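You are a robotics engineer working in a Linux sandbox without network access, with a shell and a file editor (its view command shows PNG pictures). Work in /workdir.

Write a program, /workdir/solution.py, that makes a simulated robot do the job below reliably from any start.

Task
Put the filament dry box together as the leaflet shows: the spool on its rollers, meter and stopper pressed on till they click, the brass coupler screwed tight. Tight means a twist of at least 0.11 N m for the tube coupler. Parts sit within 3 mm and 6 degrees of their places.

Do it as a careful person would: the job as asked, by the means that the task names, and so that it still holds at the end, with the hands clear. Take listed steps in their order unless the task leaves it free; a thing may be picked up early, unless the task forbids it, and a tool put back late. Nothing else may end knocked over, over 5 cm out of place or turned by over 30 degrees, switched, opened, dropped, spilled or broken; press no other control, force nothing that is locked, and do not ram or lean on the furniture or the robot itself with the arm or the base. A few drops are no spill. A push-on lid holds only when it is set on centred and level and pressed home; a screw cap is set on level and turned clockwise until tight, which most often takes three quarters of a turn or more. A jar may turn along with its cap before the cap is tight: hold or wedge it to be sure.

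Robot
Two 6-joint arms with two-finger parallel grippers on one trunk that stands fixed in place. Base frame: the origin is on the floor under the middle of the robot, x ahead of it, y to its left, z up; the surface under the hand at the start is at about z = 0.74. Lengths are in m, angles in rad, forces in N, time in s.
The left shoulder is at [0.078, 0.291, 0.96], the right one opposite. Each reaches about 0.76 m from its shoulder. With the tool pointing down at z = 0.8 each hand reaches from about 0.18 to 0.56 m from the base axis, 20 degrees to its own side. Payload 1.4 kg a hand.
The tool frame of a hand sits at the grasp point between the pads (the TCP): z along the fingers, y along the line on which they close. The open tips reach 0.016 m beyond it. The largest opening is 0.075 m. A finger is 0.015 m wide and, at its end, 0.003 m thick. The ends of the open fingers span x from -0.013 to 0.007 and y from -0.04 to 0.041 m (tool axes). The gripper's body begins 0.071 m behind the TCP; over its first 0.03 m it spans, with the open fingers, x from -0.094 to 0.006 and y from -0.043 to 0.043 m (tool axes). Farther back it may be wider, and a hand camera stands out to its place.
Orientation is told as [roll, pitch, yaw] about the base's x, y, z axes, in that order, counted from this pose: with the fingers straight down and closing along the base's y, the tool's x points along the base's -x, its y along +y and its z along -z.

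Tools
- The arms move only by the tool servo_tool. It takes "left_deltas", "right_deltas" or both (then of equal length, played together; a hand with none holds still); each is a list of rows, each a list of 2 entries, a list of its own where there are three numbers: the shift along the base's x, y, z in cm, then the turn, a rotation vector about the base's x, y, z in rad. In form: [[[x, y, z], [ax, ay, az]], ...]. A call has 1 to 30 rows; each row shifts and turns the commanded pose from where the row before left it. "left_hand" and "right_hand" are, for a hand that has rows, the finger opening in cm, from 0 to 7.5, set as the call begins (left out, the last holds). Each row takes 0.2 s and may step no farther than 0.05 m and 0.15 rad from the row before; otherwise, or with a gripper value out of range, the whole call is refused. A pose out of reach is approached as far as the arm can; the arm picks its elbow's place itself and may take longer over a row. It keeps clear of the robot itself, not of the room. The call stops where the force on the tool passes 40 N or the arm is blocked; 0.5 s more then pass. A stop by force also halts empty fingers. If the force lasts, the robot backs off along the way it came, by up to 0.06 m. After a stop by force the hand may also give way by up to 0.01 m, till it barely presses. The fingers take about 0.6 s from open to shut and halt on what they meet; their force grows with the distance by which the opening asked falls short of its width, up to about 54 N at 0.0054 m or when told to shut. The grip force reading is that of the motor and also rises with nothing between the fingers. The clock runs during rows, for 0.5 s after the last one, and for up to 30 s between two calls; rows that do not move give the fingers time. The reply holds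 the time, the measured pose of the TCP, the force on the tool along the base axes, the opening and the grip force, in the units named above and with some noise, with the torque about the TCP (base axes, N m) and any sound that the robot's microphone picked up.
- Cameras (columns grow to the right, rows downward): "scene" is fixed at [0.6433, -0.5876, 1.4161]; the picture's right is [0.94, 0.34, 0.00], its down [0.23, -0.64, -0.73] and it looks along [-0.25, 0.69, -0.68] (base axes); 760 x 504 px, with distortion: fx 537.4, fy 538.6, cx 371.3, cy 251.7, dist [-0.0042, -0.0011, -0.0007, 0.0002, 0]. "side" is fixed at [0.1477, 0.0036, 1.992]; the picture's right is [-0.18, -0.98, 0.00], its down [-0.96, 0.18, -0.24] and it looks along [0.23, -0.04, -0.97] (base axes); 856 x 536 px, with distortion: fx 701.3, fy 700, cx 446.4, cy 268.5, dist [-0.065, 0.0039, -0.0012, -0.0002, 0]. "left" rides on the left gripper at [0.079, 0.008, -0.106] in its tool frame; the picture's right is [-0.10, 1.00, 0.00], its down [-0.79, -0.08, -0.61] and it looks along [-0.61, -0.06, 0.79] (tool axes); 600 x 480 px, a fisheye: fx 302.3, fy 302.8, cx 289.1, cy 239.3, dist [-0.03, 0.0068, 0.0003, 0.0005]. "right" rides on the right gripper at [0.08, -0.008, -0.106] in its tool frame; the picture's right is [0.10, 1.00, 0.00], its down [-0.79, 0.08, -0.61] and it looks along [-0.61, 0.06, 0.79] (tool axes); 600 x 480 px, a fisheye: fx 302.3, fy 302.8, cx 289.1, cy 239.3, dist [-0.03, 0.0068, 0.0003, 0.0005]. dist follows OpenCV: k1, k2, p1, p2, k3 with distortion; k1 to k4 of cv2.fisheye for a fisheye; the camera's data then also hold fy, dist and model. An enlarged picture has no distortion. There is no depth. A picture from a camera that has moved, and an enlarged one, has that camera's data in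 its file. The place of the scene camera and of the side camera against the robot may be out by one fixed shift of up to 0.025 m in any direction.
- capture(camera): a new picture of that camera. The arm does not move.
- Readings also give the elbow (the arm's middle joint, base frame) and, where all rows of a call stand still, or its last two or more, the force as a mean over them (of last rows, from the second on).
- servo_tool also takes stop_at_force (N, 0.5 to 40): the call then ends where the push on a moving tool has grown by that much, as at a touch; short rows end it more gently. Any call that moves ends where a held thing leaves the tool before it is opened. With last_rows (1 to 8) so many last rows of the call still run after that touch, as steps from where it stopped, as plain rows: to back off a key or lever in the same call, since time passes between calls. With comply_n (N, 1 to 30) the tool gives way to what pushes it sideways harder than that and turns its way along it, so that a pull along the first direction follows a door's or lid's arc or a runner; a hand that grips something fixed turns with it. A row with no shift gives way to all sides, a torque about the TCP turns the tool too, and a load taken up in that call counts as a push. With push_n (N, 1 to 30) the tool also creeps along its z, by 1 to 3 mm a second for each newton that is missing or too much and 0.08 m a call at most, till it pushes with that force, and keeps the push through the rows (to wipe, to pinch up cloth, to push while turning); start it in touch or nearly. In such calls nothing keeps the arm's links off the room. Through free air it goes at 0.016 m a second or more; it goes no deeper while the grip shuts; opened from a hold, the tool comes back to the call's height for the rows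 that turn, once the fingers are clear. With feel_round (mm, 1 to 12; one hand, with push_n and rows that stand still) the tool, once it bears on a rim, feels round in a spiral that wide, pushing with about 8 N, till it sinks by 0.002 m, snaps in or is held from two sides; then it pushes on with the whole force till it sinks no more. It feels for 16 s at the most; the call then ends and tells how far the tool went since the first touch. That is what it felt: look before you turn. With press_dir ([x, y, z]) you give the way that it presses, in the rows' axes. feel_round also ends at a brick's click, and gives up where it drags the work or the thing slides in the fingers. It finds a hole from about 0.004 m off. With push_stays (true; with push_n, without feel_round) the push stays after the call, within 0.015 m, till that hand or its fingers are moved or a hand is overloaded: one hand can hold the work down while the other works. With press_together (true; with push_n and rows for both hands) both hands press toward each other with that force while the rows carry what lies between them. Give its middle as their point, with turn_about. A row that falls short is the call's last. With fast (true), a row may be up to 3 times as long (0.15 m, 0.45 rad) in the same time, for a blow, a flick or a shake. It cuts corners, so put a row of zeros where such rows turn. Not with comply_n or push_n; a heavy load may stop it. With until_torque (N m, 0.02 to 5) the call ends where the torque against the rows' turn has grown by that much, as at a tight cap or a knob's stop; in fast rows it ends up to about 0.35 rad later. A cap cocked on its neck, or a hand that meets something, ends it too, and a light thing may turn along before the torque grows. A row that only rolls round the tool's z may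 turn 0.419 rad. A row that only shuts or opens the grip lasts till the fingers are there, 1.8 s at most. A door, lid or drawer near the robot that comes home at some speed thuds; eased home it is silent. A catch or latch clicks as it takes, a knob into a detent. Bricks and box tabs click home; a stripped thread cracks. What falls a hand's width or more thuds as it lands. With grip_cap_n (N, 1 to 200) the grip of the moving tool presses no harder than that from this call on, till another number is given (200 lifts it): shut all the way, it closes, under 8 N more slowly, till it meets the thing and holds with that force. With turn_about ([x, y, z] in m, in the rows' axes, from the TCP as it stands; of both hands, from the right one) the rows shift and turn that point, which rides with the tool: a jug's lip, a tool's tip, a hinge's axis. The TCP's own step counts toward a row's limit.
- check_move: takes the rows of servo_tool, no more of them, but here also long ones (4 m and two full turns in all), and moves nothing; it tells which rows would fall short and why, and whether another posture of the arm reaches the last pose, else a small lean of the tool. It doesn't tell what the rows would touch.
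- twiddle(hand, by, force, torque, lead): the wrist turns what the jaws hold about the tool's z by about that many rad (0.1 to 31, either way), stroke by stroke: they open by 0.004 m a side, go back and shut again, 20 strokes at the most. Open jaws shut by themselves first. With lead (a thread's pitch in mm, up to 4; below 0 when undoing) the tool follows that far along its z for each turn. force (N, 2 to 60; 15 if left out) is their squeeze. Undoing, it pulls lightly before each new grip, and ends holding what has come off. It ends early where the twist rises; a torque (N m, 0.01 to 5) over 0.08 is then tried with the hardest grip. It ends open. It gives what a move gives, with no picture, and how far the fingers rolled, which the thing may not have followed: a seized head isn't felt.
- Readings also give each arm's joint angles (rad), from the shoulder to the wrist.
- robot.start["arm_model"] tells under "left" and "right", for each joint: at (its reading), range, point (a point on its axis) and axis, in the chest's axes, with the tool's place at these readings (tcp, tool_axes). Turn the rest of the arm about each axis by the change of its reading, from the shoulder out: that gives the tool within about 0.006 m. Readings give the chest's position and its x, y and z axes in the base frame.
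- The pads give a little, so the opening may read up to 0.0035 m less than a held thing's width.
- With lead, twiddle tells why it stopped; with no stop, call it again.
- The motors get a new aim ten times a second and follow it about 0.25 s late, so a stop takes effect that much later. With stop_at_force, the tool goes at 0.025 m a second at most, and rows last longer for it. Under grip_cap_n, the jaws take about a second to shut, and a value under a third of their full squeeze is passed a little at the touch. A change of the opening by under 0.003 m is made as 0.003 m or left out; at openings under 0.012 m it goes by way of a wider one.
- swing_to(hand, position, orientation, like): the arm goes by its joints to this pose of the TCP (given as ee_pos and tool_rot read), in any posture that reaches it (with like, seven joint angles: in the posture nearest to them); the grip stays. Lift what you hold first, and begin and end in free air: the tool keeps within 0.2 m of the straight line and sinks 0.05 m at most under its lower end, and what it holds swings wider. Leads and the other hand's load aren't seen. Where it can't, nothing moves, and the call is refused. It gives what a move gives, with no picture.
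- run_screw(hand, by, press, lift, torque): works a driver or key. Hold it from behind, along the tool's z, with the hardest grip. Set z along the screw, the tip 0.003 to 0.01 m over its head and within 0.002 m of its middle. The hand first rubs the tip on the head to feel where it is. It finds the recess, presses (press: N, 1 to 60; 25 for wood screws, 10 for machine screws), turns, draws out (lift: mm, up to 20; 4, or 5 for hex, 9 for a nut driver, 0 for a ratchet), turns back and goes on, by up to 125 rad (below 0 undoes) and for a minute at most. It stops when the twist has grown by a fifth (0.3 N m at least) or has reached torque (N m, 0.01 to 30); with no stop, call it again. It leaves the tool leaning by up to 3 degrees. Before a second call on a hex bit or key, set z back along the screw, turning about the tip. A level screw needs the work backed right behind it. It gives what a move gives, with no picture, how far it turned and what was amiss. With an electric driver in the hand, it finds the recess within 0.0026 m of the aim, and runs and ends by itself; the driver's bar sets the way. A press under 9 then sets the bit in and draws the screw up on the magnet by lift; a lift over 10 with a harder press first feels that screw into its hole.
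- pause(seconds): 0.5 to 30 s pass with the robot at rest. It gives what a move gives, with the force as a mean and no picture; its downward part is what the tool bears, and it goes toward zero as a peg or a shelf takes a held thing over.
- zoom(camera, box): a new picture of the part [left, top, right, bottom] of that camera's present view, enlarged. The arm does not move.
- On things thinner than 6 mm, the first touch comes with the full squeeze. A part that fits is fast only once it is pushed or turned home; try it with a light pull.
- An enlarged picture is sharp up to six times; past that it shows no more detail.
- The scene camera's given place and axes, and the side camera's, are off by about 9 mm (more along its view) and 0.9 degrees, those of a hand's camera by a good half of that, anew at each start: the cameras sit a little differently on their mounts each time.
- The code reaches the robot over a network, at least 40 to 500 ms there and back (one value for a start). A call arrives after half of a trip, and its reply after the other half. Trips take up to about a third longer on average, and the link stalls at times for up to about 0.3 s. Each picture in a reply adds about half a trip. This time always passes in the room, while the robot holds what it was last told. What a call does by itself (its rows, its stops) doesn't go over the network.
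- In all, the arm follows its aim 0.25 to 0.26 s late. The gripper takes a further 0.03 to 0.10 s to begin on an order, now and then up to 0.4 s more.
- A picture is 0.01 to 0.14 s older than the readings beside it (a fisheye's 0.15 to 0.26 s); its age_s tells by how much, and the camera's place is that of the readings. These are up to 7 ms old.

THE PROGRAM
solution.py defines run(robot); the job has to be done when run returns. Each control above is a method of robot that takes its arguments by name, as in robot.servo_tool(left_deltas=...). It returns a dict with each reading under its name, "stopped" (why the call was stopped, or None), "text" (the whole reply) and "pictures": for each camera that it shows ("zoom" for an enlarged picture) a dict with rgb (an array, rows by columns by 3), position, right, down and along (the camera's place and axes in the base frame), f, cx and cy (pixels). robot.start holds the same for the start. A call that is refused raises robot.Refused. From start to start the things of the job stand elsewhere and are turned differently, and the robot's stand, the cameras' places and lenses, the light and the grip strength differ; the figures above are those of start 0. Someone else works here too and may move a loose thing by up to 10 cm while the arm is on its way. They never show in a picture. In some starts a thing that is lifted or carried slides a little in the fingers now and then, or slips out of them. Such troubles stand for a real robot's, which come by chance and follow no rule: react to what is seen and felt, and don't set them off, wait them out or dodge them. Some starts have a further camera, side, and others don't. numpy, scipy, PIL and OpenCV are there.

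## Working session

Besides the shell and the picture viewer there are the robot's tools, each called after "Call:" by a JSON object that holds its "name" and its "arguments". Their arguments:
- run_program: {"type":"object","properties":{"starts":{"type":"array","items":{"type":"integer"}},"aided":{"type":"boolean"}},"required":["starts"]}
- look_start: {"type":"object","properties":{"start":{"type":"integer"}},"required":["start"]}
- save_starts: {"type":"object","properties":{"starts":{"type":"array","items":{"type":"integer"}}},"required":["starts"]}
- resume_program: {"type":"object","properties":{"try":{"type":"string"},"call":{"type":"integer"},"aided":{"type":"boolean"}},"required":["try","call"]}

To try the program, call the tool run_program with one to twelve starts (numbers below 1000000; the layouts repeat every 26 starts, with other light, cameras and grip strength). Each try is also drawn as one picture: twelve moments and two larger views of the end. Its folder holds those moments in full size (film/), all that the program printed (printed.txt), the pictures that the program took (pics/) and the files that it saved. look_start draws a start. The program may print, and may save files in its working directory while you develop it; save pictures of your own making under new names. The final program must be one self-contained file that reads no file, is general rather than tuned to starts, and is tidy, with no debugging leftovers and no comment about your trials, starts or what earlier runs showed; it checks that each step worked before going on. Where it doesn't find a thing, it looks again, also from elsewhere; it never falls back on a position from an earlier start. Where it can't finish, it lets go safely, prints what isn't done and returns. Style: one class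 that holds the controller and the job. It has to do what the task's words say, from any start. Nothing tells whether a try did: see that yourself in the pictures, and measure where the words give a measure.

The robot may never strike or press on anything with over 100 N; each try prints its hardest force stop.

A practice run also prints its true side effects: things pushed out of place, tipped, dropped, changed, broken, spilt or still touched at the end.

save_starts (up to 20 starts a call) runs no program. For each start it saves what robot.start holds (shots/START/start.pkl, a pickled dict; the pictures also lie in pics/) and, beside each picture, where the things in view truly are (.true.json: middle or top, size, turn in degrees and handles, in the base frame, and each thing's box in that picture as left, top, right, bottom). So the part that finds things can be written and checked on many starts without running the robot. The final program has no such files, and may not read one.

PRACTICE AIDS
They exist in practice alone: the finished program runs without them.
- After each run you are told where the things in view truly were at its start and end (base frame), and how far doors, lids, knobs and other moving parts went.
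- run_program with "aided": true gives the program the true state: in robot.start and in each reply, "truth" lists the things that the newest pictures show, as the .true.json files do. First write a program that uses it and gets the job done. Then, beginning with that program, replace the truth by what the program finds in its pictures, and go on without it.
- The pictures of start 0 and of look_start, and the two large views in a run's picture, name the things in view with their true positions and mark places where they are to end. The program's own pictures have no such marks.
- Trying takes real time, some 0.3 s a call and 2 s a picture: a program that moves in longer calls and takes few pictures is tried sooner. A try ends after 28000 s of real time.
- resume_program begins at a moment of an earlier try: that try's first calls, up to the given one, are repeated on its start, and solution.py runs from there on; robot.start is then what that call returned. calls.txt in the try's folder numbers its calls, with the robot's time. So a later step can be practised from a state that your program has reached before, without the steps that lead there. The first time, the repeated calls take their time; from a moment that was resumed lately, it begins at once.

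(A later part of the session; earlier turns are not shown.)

```bash
cd /workdir; cat src/e_kinds.py src/f_search.py
```

```text
# ---------------------------------------------------------------- what is known of each kind of thing

def attitudes(tilts, yaws, axis=Y):
    """Ways to lie: each a tilt with the yaws that it may have, all in degrees."""
    return [(spin(axis * tilt * DEG), yaws) for tilt in tilts]


def filling(solid):
    """Balls (x, y, z, radius) that fill a box or drum."""
    radius = np.clip(solid.half.min() / 2, min(solid.half.min(), 5 * MM), 20 * MM)
    inner = solid.half - radius
    points = block(*(np.linspace(-half, half, int(np.ceil(half / radius / 0.9)) + 1) for half in inner))
    if solid.round:
        points[:, :2] *= np.minimum(1, inner[0] / np.maximum(length(points[:, :2]), 1e-9))[:, None]
    return np.c_[carry(solid.frame, points), np.full(len(points), radius)]


def kind(name, paints, voxel, rests, solids):
    """paints: the colours it is searched by; voxel: the search's grain in mm; rests: how it may lie;
    solids: the room it takes up."""
    balls = np.concatenate([filling(solid) for solid in solids])
    return Record(name=name, shape=SHAPES[name], paints=paints, voxel=voxel * MM, rests=rests, solids=solids, balls=balls,
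                  core=np.random.default_rng(0).choice(balls[:, :3], 30), size=length(SHAPES[name].high - SHAPES[name].low))


HALF_TURN, FULL_TURN, FLAT = range(0, 180, 15), range(0, 360, 15), attitudes([0], [0])
KINDS = {k.name: k for k in (
    kind("base", ["teal"], 10, attitudes([0], range(0, 180, 9)),
         [upright_box((-102, 102), (-48, 48), (0, 7)), upright_box((-95, 95), (31, 40), (0, 29)),
          upright_box((-95, 95), (-40, -31), (0, 29)), upright_box((62, 94), (-31, 31), (0, 24)),
          upright_box((-94, -62), (-31, 31), (0, 24))]),
    kind("hood", ["teal"], 10, attitudes([0], range(0, 360, 9)),
         [upright_box((-99, 99), (-44, 44), (0, 143)), upright_box((-22, 22), (-7, 7), (140, 167)),
          upright_drum(24.3, (140, 149.3), (-62, 0)), upright_drum(5, (140, 151), (46, -22)),
          upright_drum(5, (140, 151), (76, 16))]),
    kind("leaflet", ["paper"], 10, attitudes([0], range(-40, 41, 4)),
         [box(pose(turn(Y * LEAFLET_SLANT), (0.078, 0, 0.127)), (0.005, 0.21, 0.15)), upright_box((60, 230), (-210, 210), (0, 100))]),
    kind("basket", ["paper"], 10, attitudes([0], range(0, 180, 9)),
         [upright_box((-149, 149), (-119, 119), (0, 63)), upright_box((-115, 115), (-80, 80), (0, 100))]),
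    kind("board", ["lit grey", "pale"], 10, attitudes([0], range(0, 360, 3)),
         [upright_box((-285, 285), (-150, 150), (0, 6)), upright_box((147, 243), (-110, -42), (0, 8.5)),
          upright_box((147, 243), (-110, -101), (0, 18)), upright_box((147, 243), (-51, -42), (0, 18)),
          upright_box((156, 244), (50, 110), (0, 12)), upright_box((156, 172), (50, 110), (0, 21)),
          upright_box((228, 244), (50, 110), (0, 21)), upright_box((-600, -310), (-150, 150), (0, 48))]),
    kind("spool", ["purple", "lit card"], 7, attitudes([90], HALF_TURN) + attitudes([70, 52, 35], FULL_TURN) + FLAT,
         [upright_drum(60, (-22, 22))]),
    kind("cartridge", ["lit grey", "lit granule"], 4,
         attitudes([0, 90], HALF_TURN) + attitudes([30, 62], FULL_TURN) + attitudes([90], HALF_TURN, X),
         [upright_box((-11, 11), (-25, 25), (-29, 29))]),
    kind("roller", ["lit white"], 4, attitudes([90], HALF_TURN) + FLAT,
         [upright_drum(8, (-36.5, 36.5)), upright_drum(10.5, (24, 29.6)), upright_drum(10.5, (-29.6, -24))]),
    kind("meter", ["black", "lit display"], 4, attitudes([0], range(0, 180, 20)), [upright_drum(20.5, (-8, 8))]),
    kind("stopper", ["red"], 4, FLAT + attitudes([90], range(0, 360, 30)), [upright_drum(8.5, (-7.7, 7.7))]),
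    kind("coupler", ["lit brass", "blue"], 4, FLAT + attitudes([100], range(0, 360, 30)),
         [upright_drum(11, (-9, 3)), upright_drum(7, (0, 9))]),
)}

PAD = np.array([1, 0, 10.5]) * MM        # where the pads bear on a small thing, in the tool frame


def grips(*families):
    """Tool poses in a part's frame. Each family is (point between the pads in mm, closing axis, the fingers'
    direction, pitches about the closing axis in degrees, width in mm, cost)."""
    tools, widths, costs = [], [], []
    for point, closing, fingers, pitches, width, cost in families:
        upright = pose(np.c_[np.cross(closing, fingers), closing, fingers], np.array(point) * MM)
        tools += [upright @ spin(Y * pitch * DEG) @ shift(-PAD) for pitch in pitches]
        widths += [width * MM] * len(pitches)
        costs += [cost] * len(pitches)
    return Record(tools=np.array(tools), widths=np.array(widths), costs=np.array(costs, float))


# Poses of the shut hand that put the lowest edge of its fingertips on the origin, from above.
TIPS = np.array([0.6, 0, 16]) * MM
POKES = np.array([spin(Z * yaw * DEG) @ spin(Y * (180 + pitch) * DEG) @ shift(X * np.sign(pitch) * 4 * MM - TIPS)
                  for yaw in range(0, 360, 15) for pitch in range(-45, 36, 10)])


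def pinches(level, closing, pitches, width):
    """Families of grips on a round part from above. The fingertips reach down to a level of the part, in mm,
    and stay clear of the table if it lies on its side."""
    families = []
    for pitch in pitches:
        cos, sin = np.cos(pitch * DEG), np.sin(pitch * DEG)
        back = np.sign(sin) * max(0, 5.5 * abs(sin) + 6 * abs(cos) + 2.7 - width / 2)
        families.append((np.cross(closing, Z) * back + Z * (level + 5.5 * cos + 5 * abs(sin)), closing, -Z, [pitch], width, 0))
    return families


def pick_ups(width, height):
    """Families of further grips that only serve to take a small drum that lies on its side."""
    return ([((1.5, 0, 0), side * Y, -X, range(-50, 51, 10), width, 0.3) for side in (-1, 1)]
            + [((1.5, 0, 0), side * Z, -X, [0], height, 0.3) for side in (-1, 1)])


def handling(name, squeeze, weight, rim, looks, leeway, turns, stands, grips):
    """squeeze and weight in N; rim: the height over its seat at which a part that is off centre lands, and looks: those
    at which it is lined up, in mm; leeway: how far aside, up (mm) and turned (degrees) it may seem when it is seated;
    turns: its symmetries; stands: the attitudes in which it may be put aside."""
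    vars(KINDS[name]).update(squeeze=squeeze, weight=weight, rim=rim * MM, looks=np.array(looks) * MM,
                             leeway=np.multiply(leeway, [MM, MM, DEG]), turns=np.array(turns), stands=stands, grips=grips)


def yawed(step, span=180, attitude=np.eye(4)):
    return [each @ attitude for each in spins(Z, np.arange(0, span, step) * DEG)]


ON_SIDE, ROUND = spin(Y * np.pi / 2), yawed(10, 360)
ROUND_BOTH_WAYS = ROUND + yawed(10, 360, spin(X * np.pi))
SLIGHT, STEEP = range(-40, 41, 10), range(-70, 71, 10)
handling("roller", 20, 0.2, 17.5, (36, 24), (4, 4, 6), ROUND_BOTH_WAYS, yawed(45, 180, ON_SIDE),
         grips(*[((1, 0, z), Y, -X, STEEP, 16, abs(z) / 40) for z in (-10, 0, 10)]))
handling("cartridge", 20, 0.4, 16.5, (35, 23), (4, 5, 6), [np.eye(4)] + [spin(axis * np.pi) for axis in (X, Y, Z)],
         yawed(45) + yawed(45, 180, ON_SIDE),
         grips(*[((0, 0, z), X, -Z, STEEP, 22, cost) for z, cost in ((12, 0), (19, 0.3))],
               *[((0, 0, z), Y, -Z, STEEP, 50, cost) for z, cost in ((12, 0.15), (19, 0.45))],
               ((0, 0, 0), Y, -X, SLIGHT, 50, 0.3)))
handling("spool", 30, 3.0, 4.5, (40, 26, 11), (2.8, 3.5, 3.5), ROUND_BOTH_WAYS, yawed(30, 180, ON_SIDE),
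         grips(*[((r, 0, 0), Z, -X, range(-45, 46, 15), 44, cost) for r, cost in ((33, 0), (45, 0.5))],
               *[((36.5, side * aside, 14), side * X, -Z, [pitch], 47.5, 2)      # by the hub's hole and the rim
                 for side in (-1, 1) for pitch, aside in ((-40, -4), (-30, -1), (-20, 2), (-10, 4), (0, 6))]))
handling("hood", 30, 2.5, 21.5, (146, 136, 75, 40, 28), (4, 4, 2.5), [np.eye(4)], yawed(45, 360),
         grips(*[((0, 0, 153), axis * s, -Z, range(-50, 51, 5), width, cost)
                 for axis, width, cost in ((X, 44, 0), (Y, 14, 1)) for s in (-1, 1)]))
handling("meter", 25, 0.2, 6.3, (25, 13), (4, 3.8, 5), [np.eye(4)], yawed(60, 360),
         grips(*[family for each in ROUND for family in pinches(1.8, each[:3, 0], SLIGHT, 41)]))
handling("stopper", 25, 0.05, 8.2, (27, 15), (4, 4.5, 10), ROUND, [np.eye(4)] + yawed(90, 360, ON_SIDE),
         grips(*pinches(-2.7, Y, STEEP, 17), *pick_ups(17, 15.4)))
handling("coupler", 20, 0.2, 8, (27, 15), (4, 5.3, 10), ROUND, [np.eye(4)] + yawed(90, 360, ON_SIDE),
         grips(*pinches(-4.5, Y, STEEP, 21.6), *pick_ups(21.6, 18)))


def seats(*places, attitude=np.eye(4)):
    return [shift(np.array(place) * MM) @ attitude for place in places]


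# Where each kind of part belongs: the thing that carries it, and its poses in that thing's frame.
SEATS = {
    "roller": ("base", seats((-36, 0, 22), (36, 0, 22), attitude=spin(X * np.pi / 2))),
    "cartridge": ("base", seats((-78, 0, 36.5), (78, 0, 36.5))),
    "spool": ("base", seats((0, 0, 79), attitude=spin(X * np.pi / 2))),
    "hood": ("base", seats((0, 0, 7.5)) + seats((0, 0, 7.5), attitude=spin(Z * np.pi))),
    "stopper": ("hood", seats((46, -22, 150))),
    "meter": ("hood", seats((-62, 0, 151))),
    "coupler": ("hood", seats((76, 16, 152))),
}

PARTS = ("roller 1", "roller 2", "cartridge 1", "cartridge 2", "spool", "hood", "stopper", "meter", "coupler")
SEARCH_ORDER = ("leaflet", "spool", "basket", "meter", "stopper", "coupler", *PARTS[:4], "board")
STEPS = (PARTS[:4], PARTS[2:5], PARTS[5:])      # parts that are checked together
PRESSED = ("stopper", "meter")
FASTENED = (*PRESSED, "coupler")
PRESSING = (9, 15, 21, 26, 31, 35, 39)    # N
BRISK = Record(step=2.5 * DEG, rows=10, torque=0.08)      # how the coupler is turned till it resists (N m)
SLOW = Record(step=0.5 * DEG, rows=28, torque=0.17)       # and from there on, to a safe margin over tight
STUCK = 0.27                              # N m, a reading that friction alone doesn't give
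MOST_TURNS = 6
HARD, BEARING = 50, 4.5                   # N, the grip and the push while screwing

FURNITURE = [upright_box((-1000, 2000), (-2000, 2000), (0, 740)), *BODY]
UNSEEN = [upright_box((150, 1000), (-1000, 1000), (700, 920)), upright_box((590, 1000), (-1000, 1000), (700, 1020))]
WORK_AREA = np.array([[0.16, -0.72], [0.76, 0.46]])


# ---------------------------------------------------------------- searching by colour

WOOD_COLOURED = ("lit granule", "lit card")
LARGE = 0.35        # things of this size lie flat on the table


def spots_in(area, spacing):
    return block(*(np.arange(low, high, spacing) for low, high in area.T), (BOARD + 0.014,))


def open_sight(view):
    """Which pixels of a view are covered neither by the hand nor by the rim of the lens."""
    if "open" not in view.cache:
        height, width = view.rgb.shape[:2]
        grid = np.stack(np.meshgrid(np.arange(3, width, 6), np.arange(3, height, 6)), -1)
        rays = sight_lines(view.lens, grid.reshape(-1, 2))
        free = (rays[:, 2] > np.cos(58 * DEG)) & ~hidden(view.pose[:3, 3], carry(view.pose, rays), view.blockers)
        free = cv2.erode(free.reshape(grid.shape[:2]).astype(np.uint8), np.ones((3, 3)))
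        view.cache["open"] = cv2.resize(free, (width, height), interpolation=cv2.INTER_NEAREST).astype(np.float32)
    return view.cache["open"]


def depth_map(view, others):
    """Distance from the camera to the (shape, pose) pairs, for each pixel of a view."""
    height, width = view.rgb.shape[:2]
    grid = np.stack(np.meshgrid(np.arange(2, width, 4), np.arange(2, height, 4)), -1)
    depths = first_hits(view.pose[:3, 3], sight_lines(view.lens, grid.reshape(-1, 2)) @ view.pose[:3, :3].T, others)
    depths = np.minimum(depths, 9).reshape(grid.shape[:2]).astype(np.float32)
    return cv2.resize(cv2.erode(depths, np.ones((2, 2))), (width, height), interpolation=cv2.INTER_NEAREST)


def colour_volumes(views, paints, axes):
    """For each paint and each voxel of a grid, the share of the views in which the voxel shows that paint."""
    points = np.stack(np.meshgrid(*axes, indexing="ij"), -1).reshape(len(axes[0]), -1, 3).astype(np.float32)
    votes = np.zeros((*points.shape[:2], len(paints)), np.float32)
    weights = np.full((*points.shape[:2], 1), 5, np.float32)
    for view in views:
        local = carry(inverse(view.pose).astype(np.float32), points)
        tones = np.log(blurred(view, 1.0) + 4) - view.tone
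        layers = [likeness(tones, PAINT_NAMES.index(paint)) for paint in paints] + [open_sight(view) * view.cache.get("depth", 9)]
        layers = cv2.remap(np.dstack(layers).astype(np.float32), project(view.lens, local).astype(np.float32), None, cv2.INTER_NEAREST)
        distances = length(local)[..., None]
        weight = (distances < layers[..., -1:]) * (local[..., 2:] > 0.02) / (0.04 + distances ** 2)
        votes += weight * layers[..., :-1]
        weights += weight
    return np.ascontiguousarray((votes / weights).reshape(*map(len, axes), -1).transpose(3, 2, 0, 1))


@functools.lru_cache
def templates(name, rest):
    """For each paint of a resting thing, points about it with the share of the views from above that show them so."""
    kind, tilt = KINDS[name], KINDS[name].rests[rest][0]
    corners = carry(tilt, kind.shape.corners)
    low, high = corners.min(0), corners.max(0)
    points = np.random.default_rng(0).uniform(low - kind.voxel * (X + Y) * 2.5, high + kind.voxel * (2.5 - Z), (6000, 3))
    seen = []
    for k in range(14):
        eye = (low + high) / 2 + turn(Z * k * 2.4) @ turn(Y * 0.23 * np.sqrt(k)) @ Z * 0.4
        local = carry(inverse(tilt), np.r_[[eye], points])
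        seen.append(cast(kind.shape, local[0], unit(local[1:] - local[0]))[1])
    seen, result = np.array(seen), []
    for paint in kind.paints:
        shares = np.mean(seen == PAINT_NAMES.index(paint.split()[-1]), 0, np.float32)
        unlike = (shares < 0.3 * shares.max()) & (np.mean(seen < 0, 0) < (0.35 if paint in WOOD_COLOURED else 2))
        chosen = np.r_[np.flatnonzero(shares >= 0.65 * shares.max())[:50], np.flatnonzero(unlike)[:80]]
        result.append((points[chosen] - Z * low[2], shares[chosen]))
    return shift(-Z * low[2]) @ tilt, result


def concordance(volume, cells, shares, size):
    """For each place of a template in a volume, how well the two agree: 1 if fully, 0 if not at all."""
    total, squares, products = np.zeros((3, *size), np.float32)
    for (i, j, k), share in zip(cells, shares - shares.mean()):
        window = volume[k, i:i + size[0], j:j + size[1]]
        total += window
        squares += window * window
        products += share * window
    return 2 * products / (squares - 2 * shares.mean() * total + shares @ shares + 1e-3)


def search(kind, views, area, levels):
    """Likely poses of a kind of thing that rests at one of the levels, the best first."""
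    rests = [templates(kind.name, rest) for rest in range(len(kind.rests))]
    every = np.concatenate([points for _, paints in rests for points, _ in paints])
    pad = int(length(every[:, :2]).max() / kind.voxel) + 1
    axes = [np.arange(low - pad * kind.voxel, high + pad * kind.voxel, kind.voxel) for low, high in area.T]
    axes.append(np.arange(min(levels), max(levels) + every[:, 2].max() + kind.voxel, kind.voxel))
    volumes = colour_volumes(views, kind.paints, axes)
    size, found = np.array(volumes.shape[2:]) - 2 * pad, []
    for number, ((_, yaws), (rest, paints)) in enumerate(zip(kind.rests, rests)):
        for yaw, level in itertools.product(yaws, levels):
            frame, scores = standing(Z * level, yaw * DEG), -0.12 * (number > 0) - 0.05 * (level > levels[0])
            for volume, (points, shares) in zip(volumes, paints):
                cells = np.round((carry(frame, points) - Z * axes[2][0]) / kind.voxel).astype(int) + [pad, pad, 0]
                scores = scores + concordance(volume, cells, shares, size) / len(paints)
            peaks = np.argwhere((scores == cv2.dilate(scores, np.ones((7, 7)))) & (scores > 0.15))
            found += [Record(score=scores[i, j], pose=shift([axes[0][i + pad], axes[1][j + pad], 0]) @ frame @ rest)
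                      for i, j in peaks]
    return sorted(found, key=lambda guess: -guess.score)


def distinct(guesses, apart, turned=np.pi):
    """The guesses without those that lie as near to a better one as the given distance and angle."""
    kept = []
    for guess in guesses[:1500]:
        if not any(length(guess.pose[:3, 3] - other.pose[:3, 3]) < apart
                   and np.trace(guess.pose[:3, :3].T @ other.pose[:3, :3]) >= 1 + 2 * np.cos(turned) - 1e-6 for other in kept):
            kept.append(guess)
            if len(kept) == 30:
                break
    return kept


def best_views(views, points, others, count):
    """The views that show most of some points, from nearby and from different sides."""
    usable = []
    for view in views:
        eye, shown = view.pose[:3, 3], points[in_picture(view, points, 8)]
        share = np.sum(~hidden(eye, shown, [*view.blockers, *others])) / len(points)
        if share > 0.2:
            usable.append(Record(view=view, direction=unit(eye - points.mean(0)), merit=share / length(eye - points.mean(0))))
    chosen = []
    while usable and len(chosen) < count:
        best = usable.pop(int(np.argmax([each.merit for each in usable])))
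        chosen.append(best.view)
        for each in usable:
            each.merit *= min(1, 0.5 + length(each.direction - best.direction))
    return chosen


def candidates(kind, views, area, levels, things, tries=16):
    """Poses of a kind of thing whose colours and edges the views show where no known thing is, the best first."""
    others = [(thing.kind.shape, thing.pose) for thing in things]
    solids = [solid for thing in things for solid in placed(thing.kind.solids, thing.pose)]
    for view in views:
        view.cache["depth"] = depth_map(view, others)
    guesses = search(kind, views, area, levels)[:1500]
    if guesses:
        cores = carry_each(np.array([guess.pose for guess in guesses]), kind.core)
        guesses = list(itertools.compress(guesses, clearance(cores, np.zeros(cores.shape[1]), solids) > -0.008))
    grain, found = kind.voxel / MM, []
    spread = np.array([2 * kind.voxel] * 3 + [0.12] * 3)
    if kind.size > LARGE:
        spread[2:5] = 0.001, 0.002, 0.002
    for guess in distinct(guesses, 4 * kind.voxel, 28 * DEG)[:tries]:
        if guess.score > 0.55 * guesses[0].score:
            chosen = best_views(views, carry(guess.pose, kind.core), others, 4)
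            result = fit(kind.shape, guess.pose, chosen, spread,
                         (2.5 * grain, 1.6 * grain, grain, 3, 2.5), 160, others=others)
            result.score = result.support + 0.5 * guess.score
            found.append(result)
    return sorted(found, key=lambda result: -result.score)
```

```bash
cd /workdir; cat src/g_control.py
```

```text
# ---------------------------------------------------------------- the robot and its job

OPEN = 0.075
STRIDE = np.array([0.07, 0.07, 0.08, 0.1, 0.1, 0.13])      # joint travel in one row
PADDING = 0.015                                            # clearance kept on the way
STANDOFF = 0.045                                           # from here the fingers come straight in on a part
LIFT = 0.03                                                # a part is raised this far before it is carried off
SPARE = 0.02                                               # the fingers open this much wider than a part
STROKE = 22                                                # steps of ten degrees in a full stroke of the wrist
ATTEMPTS = 10                                              # for each part
DETOUR = 2.0                                               # cost of putting a part down on its way
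LIKELY = 0.55                                              # least score of a thing that is searched for
SURE, CLEAR = 0.22, 0.45                                   # shares of edges found: the least that counts, a good one
GLIMPSE = 0.1                                              # a view with less of a thing's edges can't tell that it is gone
HOVER = 0.003                                              # a part is last lined up this far over the rim of its seat
HANDY = list(itertools.product([0.36], (-0.15, 0, 0.15)))                      # near these places parts are put aside
ALL_OVER = list(itertools.product((0.28, 0.42), np.arange(-0.4, 0.3, 0.1)))    # and near these if that is of no use


class Trouble(Exception):
    """A step that can't be done as things stand."""


class Bump(Trouble):
    """A touch where none was expected."""


class NoWay(Trouble):
    """A place that an arm can't get to."""


def new_thing(name, frame):
    """carrier: the thing in whose seat it sits; fast: whether it is snapped or screwed home; turned: how far, so far."""
    return Record(name=name, kind=KINDS[name.split()[0]], pose=frame, carrier=None, fast=False, turned=0.0)


def is_home(thing):
    return thing.carrier is not None and (thing.fast or thing.kind.name not in FASTENED)


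def unseat(thing):
    thing.carrier, thing.fast, thing.turned = None, False, 0.0


def top_of(thing):
    return carry(thing.pose, Z * thing.kind.shape.high[2])


def cheapest(plans):
    return min(plans, key=lambda plan: plan.cost, default=Record(cost=np.inf))


def rides_on(thing, carrier):
    return thing.carrier is not None and (thing.carrier is carrier or rides_on(thing.carrier, carrier))


class DryBoxJob:
    def __init__(self, robot):
        self.robot = robot
        self.random = np.random.default_rng(0)
        self.heard = ""
        self.arms = [self.new_arm(name, side) for name, side in (("left", 1), ("right", -1))]
        self.things, self.lost, self.board = {}, [], None
        self.unseen = UNSEEN
        self.sightings, self.views = [], []
        self.read(robot.start)

    # ------------------------------------------------------------ moving

    def new_arm(self, name, side):
        start = self.robot.start
        points, picture = start["arm_model"][name]["point"], start["pictures"][name]
        foot = shift(np.add(start["chest position"], [*points[0][:2], points[1][2]]))
        tool = self.reported_tool(start, name)
        mount = inverse(tool) @ lens_pose(picture)
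        return Record(name=name, side=side, foot=foot, errors=np.zeros(len(ERROR_SPREAD)), held=None,
                      command=solve_joints(inverse(foot) @ tool), play=FRICTION_LAG.copy(),
                      sense=np.zeros(6), load=0.0, engaged=False,
                      lens={key: picture[key] for key in ("f", "fy", "cx", "cy", "dist", "model")},
                      size=np.array(picture["rgb"].shape[1::-1]), reported_mount=mount, mount=mount, tones=[])

    @staticmethod
    def reported_tool(reply, name):
        rotation = Rotation.from_euler("xyz", reply[name + "_tool_rot"]).as_matrix() @ np.diag([-1, 1, -1])
        return pose(rotation, reply[name + "_ee_pos"])

    def read(self, reply):
        self.reply = reply
        self.heard += reply.get("text", "")
        for arm in self.arms:
            arm.reading = solve_joints(inverse(arm.foot) @ self.reported_tool(reply, arm.name))
            arm.joints = arm.reading - BACKLASH * np.tanh((arm.command - arm.reading) / 0.003)
            if arm.held is not None:
                arm.held.pose = true_tool(arm) @ arm.grasp
            arm.opening = reply[arm.name + "_opening"]
            arm.force = np.array(reply.get(arm.name + "_mean force", reply[arm.name + "_ft_force"]))
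            arm.torque = np.array(reply[arm.name + "_wrist_torque"])

    def send(self, arm, commands, **options):
        """Play joint commands as rows of the servo; returns whether a stop that the options ask for ended them."""
        rows, last = [], link_frames(arm.command)[-1]
        for command, tool in zip(commands, link_frames(np.array(commands))[-1]):
            step, last = between(last, tool), tool
            parts = int(max(length(step[:3]) / 0.048, length(step[3:]) / 0.145)) + 1
            rows += [(command, [list(step[:3] * 100 / parts), list(step[3:] / parts)])] * parts
        for k in range(0, len(rows), 30):
            try:
                reply = self.robot.servo_tool(**{arm.name + "_deltas": [row for _, row in rows[k:k + 30]]}, **options)
            except self.robot.Refused as refusal:
                raise NoWay(f"a move of the {arm.name} arm was refused ({refusal})") from refusal
            arm.command = rows[k:k + 30][-1][0]
            self.read(reply)
            stopped = reply["stopped"] or ("out of reach" if "out of reach" in reply["text"] else "")
            if stopped:
                self.regain(arm)
            if arm.held is not None and arm.opening < arm.width - 4 * MM:
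                thing, arm.held, arm.load = arm.held, None, 0.0
                raise self.missing(thing, "slipped out of the fingers")
            if "torque" in stopped and "until_torque" in options:
                return True
            if stopped:
                arm.engaged = True
                raise Bump(f"the {arm.name} arm was stopped ({stopped})")
        return False

    def missing(self, thing, how="is not where it was"):
        """Note that a thing has to be looked for; returns the trouble to raise."""
        self.lost.append(thing)
        return Trouble(f"the {thing.name} {how}")

    def regain(self, arm):
        """After a stop the servo's aim is unknown: set it anew to where the arm stands."""
        arm.command, arm.sense = arm.reading, np.zeros(6)
        try:
            self.read(self.robot.swing_to(hand=arm.name, position=self.reply[arm.name + "_ee_pos"],
                                          orientation=self.reply[arm.name + "_tool_rot"],
                                          like=self.reply[arm.name + "_joint angles"]))
        except self.robot.Refused:
            pass

    @staticmethod
    def give(arm, joints, point, force):
        """How far the joints' aim has to lead them for the tool to exert a force at a point of its frame."""
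        return tool_slopes(arm, joints, carry(true_tool(arm, joints), point))[:3].T @ force / STIFFNESS

    def slack(self, arm, joints):
        """The lead of the joints' aim at which they bear the load and their friction is idle."""
        if arm.held is None:
            return np.zeros(6)
        return self.give(arm, joints, carry(arm.grasp, arm.held.kind.shape.centre), Z * arm.load)

    def drive(self, arm, path, fine=False, free=True, **options):
        """Take the links along a path of joint angles, leading each joint by its friction lag.

        On a fine move a joint that keeps its direction keeps its lag. In free air the lag that is left at the end
        refines what is known of the friction.
        """
        path = np.array(path)
        moving = np.abs(path - arm.joints).max(0) > (1e-4 if fine else 0.002)
        commands, before, lag, earlier = [arm.command], arm.joints, arm.command - arm.joints, arm.sense
        for joints in path:
            arm.sense = np.where(moving & (np.abs(joints - before) > 1e-5), np.sign(joints - before), arm.sense)
            lead = np.where(fine & (arm.sense == earlier), lag, self.slack(arm, joints) + arm.sense * arm.play)
            commands.append(np.where(moving, joints + lead, commands[-1]))
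            before = joints
        stopped = self.send(arm, commands[1:] + commands[-1:] * 2, **options)
        astray = between(true_tool(arm), true_tool(arm, before))
        if free and (length(astray[:3]) > 0.016 or length(astray[3:]) > 0.09):
            self.regain(arm)
            arm.engaged = True
            raise Bump(f"the {arm.name} hand met something")
        if free and not fine:
            arm.play = arm.play + 0.2 * np.clip(before - arm.joints, -0.01, 0.01) * moving * arm.sense
        return stopped

    def glide(self, arm, goal, pace=0.012, **options):
        """Take the tool to a pose along a straight line, by so many metres a row."""
        start = true_tool(arm)
        step = between(start, goal)
        count = int(max(length(step[:3]), length(step[3:]) * 0.2) / pace) + 1
        path = joints_for(arm, np.array([nudged(start, step * k / count) for k in range(count + 1)]))
        if joint_room(path[1:]).min() < np.clip(joint_room(path[0]), -0.02, 0.005):
            raise NoWay(f"the {arm.name} arm doesn't reach there")
        self.drive(arm, path[1:] - path[0] + arm.joints, **options)

    def settle(self, arm, goal, point=PAD, within=(0.7 * MM, 2 * MM, 0.03), tries=6, fall=Z):
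        """Bring a point of the tool to its place at a goal, within a level, a vertical and an angular tolerance.

        The level error is what would be left at the goal's height, going there along fall. Every joint that moves
        adds scatter, the more if it turns back, so only those move that are worth it. Returns whether any did.
        """
        weigh = np.eye(6)
        weigh[:2, 2] = -fall[:2] / fall[2]
        weigh /= np.repeat(within, [2, 1, 3])[:, None]
        for done in range(tries):
            tool = true_tool(arm)
            error = weigh @ np.r_[carry(goal, point) - carry(tool, point), between(tool, goal)[3:]]
            slopes = weigh @ tool_slopes(arm, arm.joints, carry(tool, point))
            options = []
            for chosen in itertools.product((0, 1), repeat=6):
                used = slopes * chosen
                step = np.linalg.solve(used.T @ used + np.eye(6) * 400, used.T @ error)
                scatter = np.where(step * arm.sense > 0, 0.0012, 0.0028) * length(used.T)
                options.append((length(np.r_[error - used @ step, scatter]), step))
            step = min(options, key=lambda option: option[0])[1]
            if length(error) < 1 or not step.any():
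                return done > 0
            self.drive(arm, [arm.joints + step], fine=True)
        return True

    def relax(self, arm):
        """Take the strain out of an arm that touches something."""
        arm.sense = np.zeros(6)
        self.send(arm, [arm.joints + self.slack(arm, arm.joints)] * 2)

    def grip(self, arm, opening, **options):
        self.send(arm, [arm.command], **{arm.name + "_hand": min(opening, OPEN) * 100}, **options)

    def obstacles(self, *excepted):
        solids = FURNITURE + self.unseen + (placed(self.board.kind.solids, self.board.pose) if self.board else [])
        sought = self.lost[:1] if self.unseen else []
        for thing in self.things.values():
            if all(thing is not other for other in [*excepted, *sought, *(arm.held for arm in self.arms)]):
                solids = solids + placed(thing.kind.solids, thing.pose)
        return solids

    def balls_of(self, arm, opening=None):
        """The hand and what it holds, as balls in the tool frame."""
        balls = hand_balls(arm.opening if opening is None else opening)
        if arm.held is None:
            return balls
        load = arm.held.kind.balls
        return np.r_[balls, np.c_[carry(arm.grasp, load[:, :3]), load[:, 3]]]

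    def route(self, arm, goal, balls):
        """Joint waypoints of a short clear way to a goal."""
        if joint_room(goal) < 0:
            raise NoWay(f"the {arm.name} arm doesn't reach there")
        solids, start = self.obstacles(), arm.joints
        ends = arm_clearance(arm, np.array([start, goal]), balls, solids)

        def clear(origins, targets):
            path = origins[:, None] + (targets - origins)[:, None] * np.linspace(0, 1, 15)[1:, None]
            gone = [np.abs(path - end).max(-1) for end in (start, goal)]
            needed = np.minimum(PADDING, np.minimum(ends[0] + 0.06 * gone[0], ends[1] + 0.06 * gone[1]) - MM)
            return (arm_clearance(arm, path.reshape(-1, 6), balls, solids).reshape(needed.shape) >= needed).all(1)

        def passable(way):
            marks = np.concatenate([way[:1]] + [strides(a, b, 0.5) for a, b in zip(way, way[1:])])
            return clear(marks[:-1], marks[1:]).all()

        if passable([start, goal]):
            return [goal]
        raised = [self.raised_from(arm, end, balls, solids, clear) for end in (start, goal)]
        ways = [[start, a, goal] for a in np.concatenate(raised)] + [[start, a, b, goal] for a in raised[0] for b in raised[1]]
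        ways.sort(key=lambda way: (np.abs(np.diff(way, axis=0)) / STRIDE).max(1).sum() + len(way))
        for way in ways[:40] + ways[40::len(ways) // 120 + 1]:
            if passable(way):
                return way[1:]
        raise NoWay(f"no clear way for the {arm.name} arm")

    def raised_from(self, arm, end, balls, solids, clear):
        """Postures above a posture that can be reached from it in one clear move."""
        tool = true_tool(arm, end)
        heights = self.random.uniform(0.01, max(0.05, 1.12 - tool[2, 3]), 300)
        steps = self.random.normal(size=(300, 6)) * heights[:, None] * [0.35, 0.35, 0, 1, 1, 1] + heights[:, None] * np.r_[Z, 0, 0, 0]
        joints = joints_for(arm, np.array([nudged(tool, step) for step in steps]))
        joints = joints[joint_room(joints) > 0.06][:80]
        joints = joints[arm_clearance(arm, joints, balls, solids) > PADDING][:30]
        return joints[clear(np.tile(end, (len(joints), 1)), joints)] if len(joints) else joints

    def travel(self, arm, goal, opening=None):
        """Go to a posture by a clear way, easing in and out of each leg."""
        way = [arm.joints] + self.route(arm, goal, self.balls_of(arm, max(arm.opening, opening or 0)))
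        path = []
        for start, end in zip(way, way[1:]):
            count = int(1.3 * (np.abs(end - start) / STRIDE).max()) + 2
            shares = np.arange(1, count + 1) / count
            path += list(start + (end - start) * (shares - 0.6 * np.sin(2 * np.pi * shares) / (2 * np.pi))[:, None])
        self.drive(arm, path, **({} if opening is None else {arm.name + "_hand": opening * 100}))

    def park(self, arm):
        tool = standing([0.25, 0.5 * arm.side, 0.985], arm.side * 45 * DEG) @ spin(Y * np.pi)
        goal = joints_for(arm, tool)
        if np.abs(goal - arm.joints).max() > 0.15:
            self.travel(arm, goal)

    def choose(self, arm):
        """Make room for one arm to work."""
        self.park(self.arms[arm is self.arms[0]])

    # ------------------------------------------------------------ looking

    def picture(self, arm, box=None):
        """A view from a hand's camera, whole or enlarged."""
        reply = self.robot.capture(camera=arm.name) if box is None else self.robot.zoom(camera=arm.name, box=box)
        picture = reply["pictures"][arm.name if box is None else "zoom"]
        tone = wood_tone(picture["rgb"]) if box is None or not arm.tones else None
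        if tone is not None and self.board is None:
            arm.tones.append(tone)
        lens = arm.lens if box is None else {key: picture[key] for key in ("f", "cx", "cy")}
        return self.posed(Record(rgb=picture["rgb"], lens=lens, arm=arm, joints=arm.joints, opening=arm.opening))

    @staticmethod
    def posed(view):
        """The view with its camera's pose and colour balance as they are known by now."""
        tool = true_tool(view.arm, view.joints)
        view.pose, view.cache = tool @ view.arm.mount, {}
        view.blockers = [(fingers_shape(round(view.opening, 3)), tool), (PALM, tool)]
        view.tone = np.median(view.arm.tones or [np.full(3, 5.1)], 0).astype(np.float32)
        return view

    def look_at(self, arm, point, radius):
        """An enlarged view of the ball around a point."""
        local = carry(inverse(true_tool(arm) @ arm.mount), point)
        half = np.clip(arm.lens["f"] * np.arcsin(min(1, radius / length(local))), 50, 200)
        middle = np.clip(project(arm.lens, local), half, arm.size - half)
        return self.picture(arm, [int(value) for value in np.r_[middle - half, middle + half]])

    def sight_fingers(self, arm, views):
        """Find how the camera really sits on the hand from pictures of the open fingers."""
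        for view in views:
            view.pose, view.blockers = arm.reported_mount, [(PALM, np.eye(4))]
        found = fit(fingers_shape(OPEN), np.eye(4), views, [0.006] * 6, (14, 10, 6, 4, 2, 1, 0.7))
        arm.mount = inverse(found.pose) @ arm.reported_mount
        return found.support
```

```bash
cd /workdir; cat src/h_survey.py
```

```text
    def others(self, thing):
        """The shapes and poses of all things but one."""
        return [(other.kind.shape, other.pose) for other in self.things.values() if other is not thing]

    def move(self, thing, motion):
        """Note that a thing has moved, and so the parts that sit on it."""
        for each in self.things.values():
            if each is thing or rides_on(each, thing):
                each.pose = nudged(np.eye(4), between(np.eye(4), motion @ each.pose))

    def shift_to(self, thing, frame):
        """Note a new pose of a thing. A seated hood takes the base along."""
        if thing.name == "hood" and thing.carrier:
            self.move(thing.carrier, footprint(frame) @ inverse(footprint(thing.pose)))
        self.move(thing, frame @ inverse(thing.pose))

    def close_up(self, arm, thing, margin=0.012):
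        model = thing.kind.shape
        return self.look_at(arm, carry(thing.pose, model.centre), 0.42 * length(model.high - model.low) + margin)

    def best_fit(self, thing, view, start, likely, possible):
        """Fit a thing's shape to a view; where it fits poorly, poses round about are tried as well.

        likely and possible are the errors of the pose to start from, each as six columns of small motions.
        """
        attempt = functools.partial(fit, thing.kind.shape, views=[view], count=int(400 + 5000 * thing.kind.size), others=self.others(thing))
        found = attempt(start, spread=likely @ likely.T, reaches=(6, 4, 2, 1, 0.7, 0.5))
        for bearing in np.arange(8) * 135 * DEG:
            if found.support < CLEAR and found.seen > GLIMPSE:
                step = possible @ np.r_[1.6 * np.cos(bearing), 1.6 * np.sin(bearing), self.random.normal(size=4) * [0.4, 1, 1, 1]]
                other = attempt(nudged(start, step), spread=possible @ possible.T, reaches=(9, 6, 4, 2, 1, 0.7))
                if other.support > 1.25 * found.support + 0.03 and other.seen > GLIMPSE:
                    found = other
        return found

    def refit(self, thing, view, spread=(0.003, 0.04), least=SURE):
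        """Refine a thing's pose from one view; returns False if the view shows that it is not there."""
        wide = (0.005, min(0.1, 0.006 / thing.kind.size))
        found = self.best_fit(thing, view, thing.pose, np.diag(np.repeat(spread, 3)), np.diag(np.repeat(wide, 3)))
        if found.support >= least:
            self.shift_to(thing, found.pose)
        return found.support >= least or found.seen <= GLIMPSE

    def track(self, carrier, view):
        """Refit a thing that should have stayed in its place and may be largely hidden."""
        return self.refit(carrier, view, (0.002, 0.01), 0.7 * SURE)

    # ------------------------------------------------------------ finding things

    def viewpoints(self, arm, points, distances, count=2500):
        """Random free postures in which the hand's camera looks down at one of the points, with the camera's poses."""
        draw = self.random.uniform
        targets = points[self.random.integers(len(points), size=count)]
        bearing = np.arctan2(targets[:, 1] - arm.foot[1, 3], targets[:, 0] - arm.foot[0, 3])
        tools = (spins(Z, bearing) @ spins(Y, draw(-0.8, 0.3, count)) @ spins(X, draw(-0.4, 0.4, count))
                 @ spins(Z, draw(-1.9, 1.9, count)) @ spin(Y * np.pi))
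        rays = sight_lines(arm.lens, draw((0.3, 0.15), (0.7, 0.4), (count, 2)) * arm.size) * draw(*distances, (count, 1))
        tools[:, :3, 3] = targets - (tools[:, :3, :3] @ carry(arm.mount, rays)[..., None])[..., 0]
        joints = joints_for(arm, tools)
        good = (joint_room(joints) > 0.07) & (tools[:, 2, 3] > 0.83)
        good[good] = arm_clearance(arm, joints[good], self.balls_of(arm, OPEN), self.obstacles()) > PADDING
        return joints[good], tools[good] @ arm.mount

    def sight_quality(self, arm, cameras, points):
        """For each camera pose, how well it shows each point: 0 if hidden, 1 from straight above at 0.3 m."""
        pixels = np.clip(project(arm.lens, carry_each(np.linalg.inv(cameras), points)), 0, arm.size - 1).astype(int)
        solids = [solid for solid in self.obstacles() if all(solid is not space for space in self.unseen)]
        offsets = cameras[:, None, :3, 3] - points
        steep = unit(offsets)[..., 2]
        return (arm.sight[pixels[..., 1], pixels[..., 0]] * in_sight(cameras[:, None, :3, 3], points, solids)
                * (steep > 0.6) * steep * 0.3 / length(offsets))

    def vantage(self, arm, spots, wanted, distances, bonus=None):
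        """Go where the hand's camera best shows the wanted spots; returns how much each is wanted after that."""
        joints, cameras = self.viewpoints(arm, spots[wanted > 0.3 * np.median(wanted)], distances)
        quality = self.sight_quality(arm, cameras, spots)
        gain = quality @ wanted
        gain = gain / max(gain.max(initial=0), 1e-9) - 0.1 * np.abs(joints - arm.joints).max(1)
        for best in np.argsort(-gain - (bonus(joints, cameras) if bonus else 0))[:5]:
            with contextlib.suppress(NoWay):
                self.travel(arm, joints[best], OPEN)
                return wanted * (1 - 0.6 * np.minimum(quality[best], 1))
        raise NoWay(f"no place for the {arm.name} hand to look from")

    def survey(self):
        """Look over the table with both hands, learn the arms' errors from the base, and find the things.

        Returns whether the base and its board were found; parts that were not are noted as lost.
        """
        spots, wanted = spots_in(np.array([[0.19, -0.55], [0.7, 0.41]]), 0.05), 1.0
        for arm in self.arms[::-1]:
            self.choose(arm)
            arm.sight = cv2.erode(open_sight(self.picture(arm)), np.ones((25, 25)), borderValue=0)
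            own_side, own_fingers = np.where(spots[:, 1] * arm.side > -0.17, 1, 0.05), []
            for step in range(12):
                known = [s.joints for s in self.sightings if s.arm is arm]
                if len(known) >= 6 and step >= 7:
                    break
                bonus = functools.partial(self.new_look_at_base, arm, known) if len(known) < 6 else None
                wanted = self.vantage(arm, spots, wanted * own_side, (0.33, 0.47), bonus) / own_side
                if step < 2:
                    own_fingers.append(self.picture(arm, [190, 160, 390, 360]))
                    self.sight_fingers(arm, own_fingers)
                self.views.append(self.picture(arm))
                self.sight_base(self.views[-1])
            self.park(arm)
            self.views = [self.posed(view) for view in self.views]
            sure = self.identify("hood")
        doubtful = ["hood"] * (not sure) + [name for name in SEARCH_ORDER if not self.identify(name) and name in PARTS]
        if "base" not in self.things or "board" not in self.things:
            return False
        self.board, self.unseen = self.things.pop("board"), []
        self.lost = [self.things.setdefault(name, new_thing(name, shift(-Z) @ self.board.pose)) for name in doubtful]
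        return True

    def new_look_at_base(self, arm, known, joints, cameras):
        """What it is worth to see the base from postures unlike the known ones."""
        base = self.things.get("base")
        outline = carry(base.pose if base else standing([0.46, -0.04, BOARD]), block((-0.1, 0.1), (-0.05, 0.05), (0.031,)))
        novelty = np.min([length((joints - q) * [2, 1, 1, 1, 2, 0.6]) for q in known] + [np.full(len(joints), 1.5)], 0)
        return self.sight_quality(arm, cameras, outline).all(1) * (0.3 + 0.5 * novelty)

    def identify(self, name):
        """Take the best candidate in the survey's views for a thing; returns whether it is a good one."""
        kind = KINDS[name.split()[0]]
        self.things.pop(name, None)
        found = candidates(kind, self.views, WORK_AREA, [TABLE + 0.003 * (kind.size < LARGE)], self.things.values())
        if found:
            self.things[name] = new_thing(name, found[0].pose)
            self.orient(self.things[name], self.views)
        return bool(found) and found[0].score > 0.7 * LIKELY

    def orient(self, thing, views):
        """Tell which way round the meter lies: its display is blank in the lower left corner."""
        if thing.kind.name == "meter":
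            corner, lighter = block(np.linspace(-11, -4, 8), np.linspace(-6, -2.5, 4), (8,)) * MM, 0
            for view in best_views(views, carry(thing.pose, thing.kind.core), self.others(thing), 3):
                pixels = project(view.lens, carry(inverse(view.pose) @ thing.pose, [corner, corner * [-1, -1, 1]]))
                blank, written = cv2.remap(blurred(view, 0.7), pixels.astype(np.float32), None, cv2.INTER_LINEAR).mean((1, 2))
                lighter += blank - written
            thing.pose = thing.pose @ spin(Z * np.pi * (lighter < 0))

    def find(self, thing):
        """Look for a thing that isn't where it was: round that place first, then all over the table."""
        kind, place, views = thing.kind, thing.pose[:3, 3], []
        rest = [other for other in self.things.values() if other is not thing and not rides_on(other, thing)]
        for radius, count in ((0.14, 4), (0.24, 4), (1, 10)):
            area = np.clip([place[:2] - radius, place[:2] + radius], *WORK_AREA)
            spots = spots_in(area, min(radius / 4, 0.05))
            wanted = 1 / (0.5 + length(spots[:, :2] - place[:2]) / radius)
            self.unseen = [upright_box(*area.T / MM, (700, (BOARD + min(kind.size, 0.175)) / MM))]
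            tops = [carry(other.pose, other.kind.shape.corners)[:, 2].max() for other in rest
                    if other.kind.name != "leaflet" and length(other.pose[:2, 3] - place[:2]) < radius + other.kind.size / 2]
            for arm in sorted(self.arms, key=lambda arm: -arm.side * place[1])[:1 if radius < 0.2 else 2]:
                self.choose(arm)
                for _ in range(count if radius < 0.2 else count // 2):
                    wanted = self.vantage(arm, spots, wanted, (0.22, 0.33) if radius < 0.2 else (0.3, 0.45))
                    views.append(self.picture(arm))
            for top in (0, max(tops, default=0)):
                levels = np.arange(TABLE + 0.003, max(top + 0.005, BOARD), 2.5 * kind.voxel)
                found = candidates(kind, views, area, levels, rest)
                if found and found[0].score > (LIKELY if radius < 1 else 0.7 * LIKELY):
                    keeps_way = thing.name == "base" or thing.name == "hood" and thing.carrier is not None
                    turned_round = keeps_way and found[0].pose[:3, 0] @ thing.pose[:3, 0] < 0
                    self.shift_to(thing, found[0].pose @ spin(Z * np.pi * turned_round))
                    self.orient(thing, views)
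                    self.unseen = []
                    return
        raise Trouble(f"the {thing.name} was not found")

    def sight_base(self, view):
        """Use a view of the base, where it shows well, to refine the calibration."""
        base, arm = self.things.get("base"), view.arm
        guesses = [base.pose] if base else []
        if not any(s.arm is arm for s in self.sightings):
            guesses += [g.pose for g in distinct(search(KINDS["base"], [view], WORK_AREA, [BOARD]), 0.04, 0.3)[:3]]
        fits = [fit(SHAPES["base"], guess, [view], [0.03] * 3 + [0.1] * 3, (25, 15, 8, 4, 2, 1, 1)) for guess in guesses]
        found = max(fits, key=lambda f: f.support, default=None)
        if found is None or found.support < 0.42 or found.seen < 0.2:
            return found
        if base is None:
            base = self.things["base"] = new_thing("base", found.pose)
        if found.pose[:3, 0] @ base.pose[:3, 0] < 0:
            found.pose = found.pose @ spin(Z * np.pi)
        self.sightings.append(Record(arm=arm, joints=view.joints, from_tool=arm.mount @ inverse(view.pose) @ found.pose))
        errors, base.pose = calibrate(self.arms, self.sightings, base.pose)
        for each, values in zip(self.arms, errors):
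            each.errors = values
        return found
```

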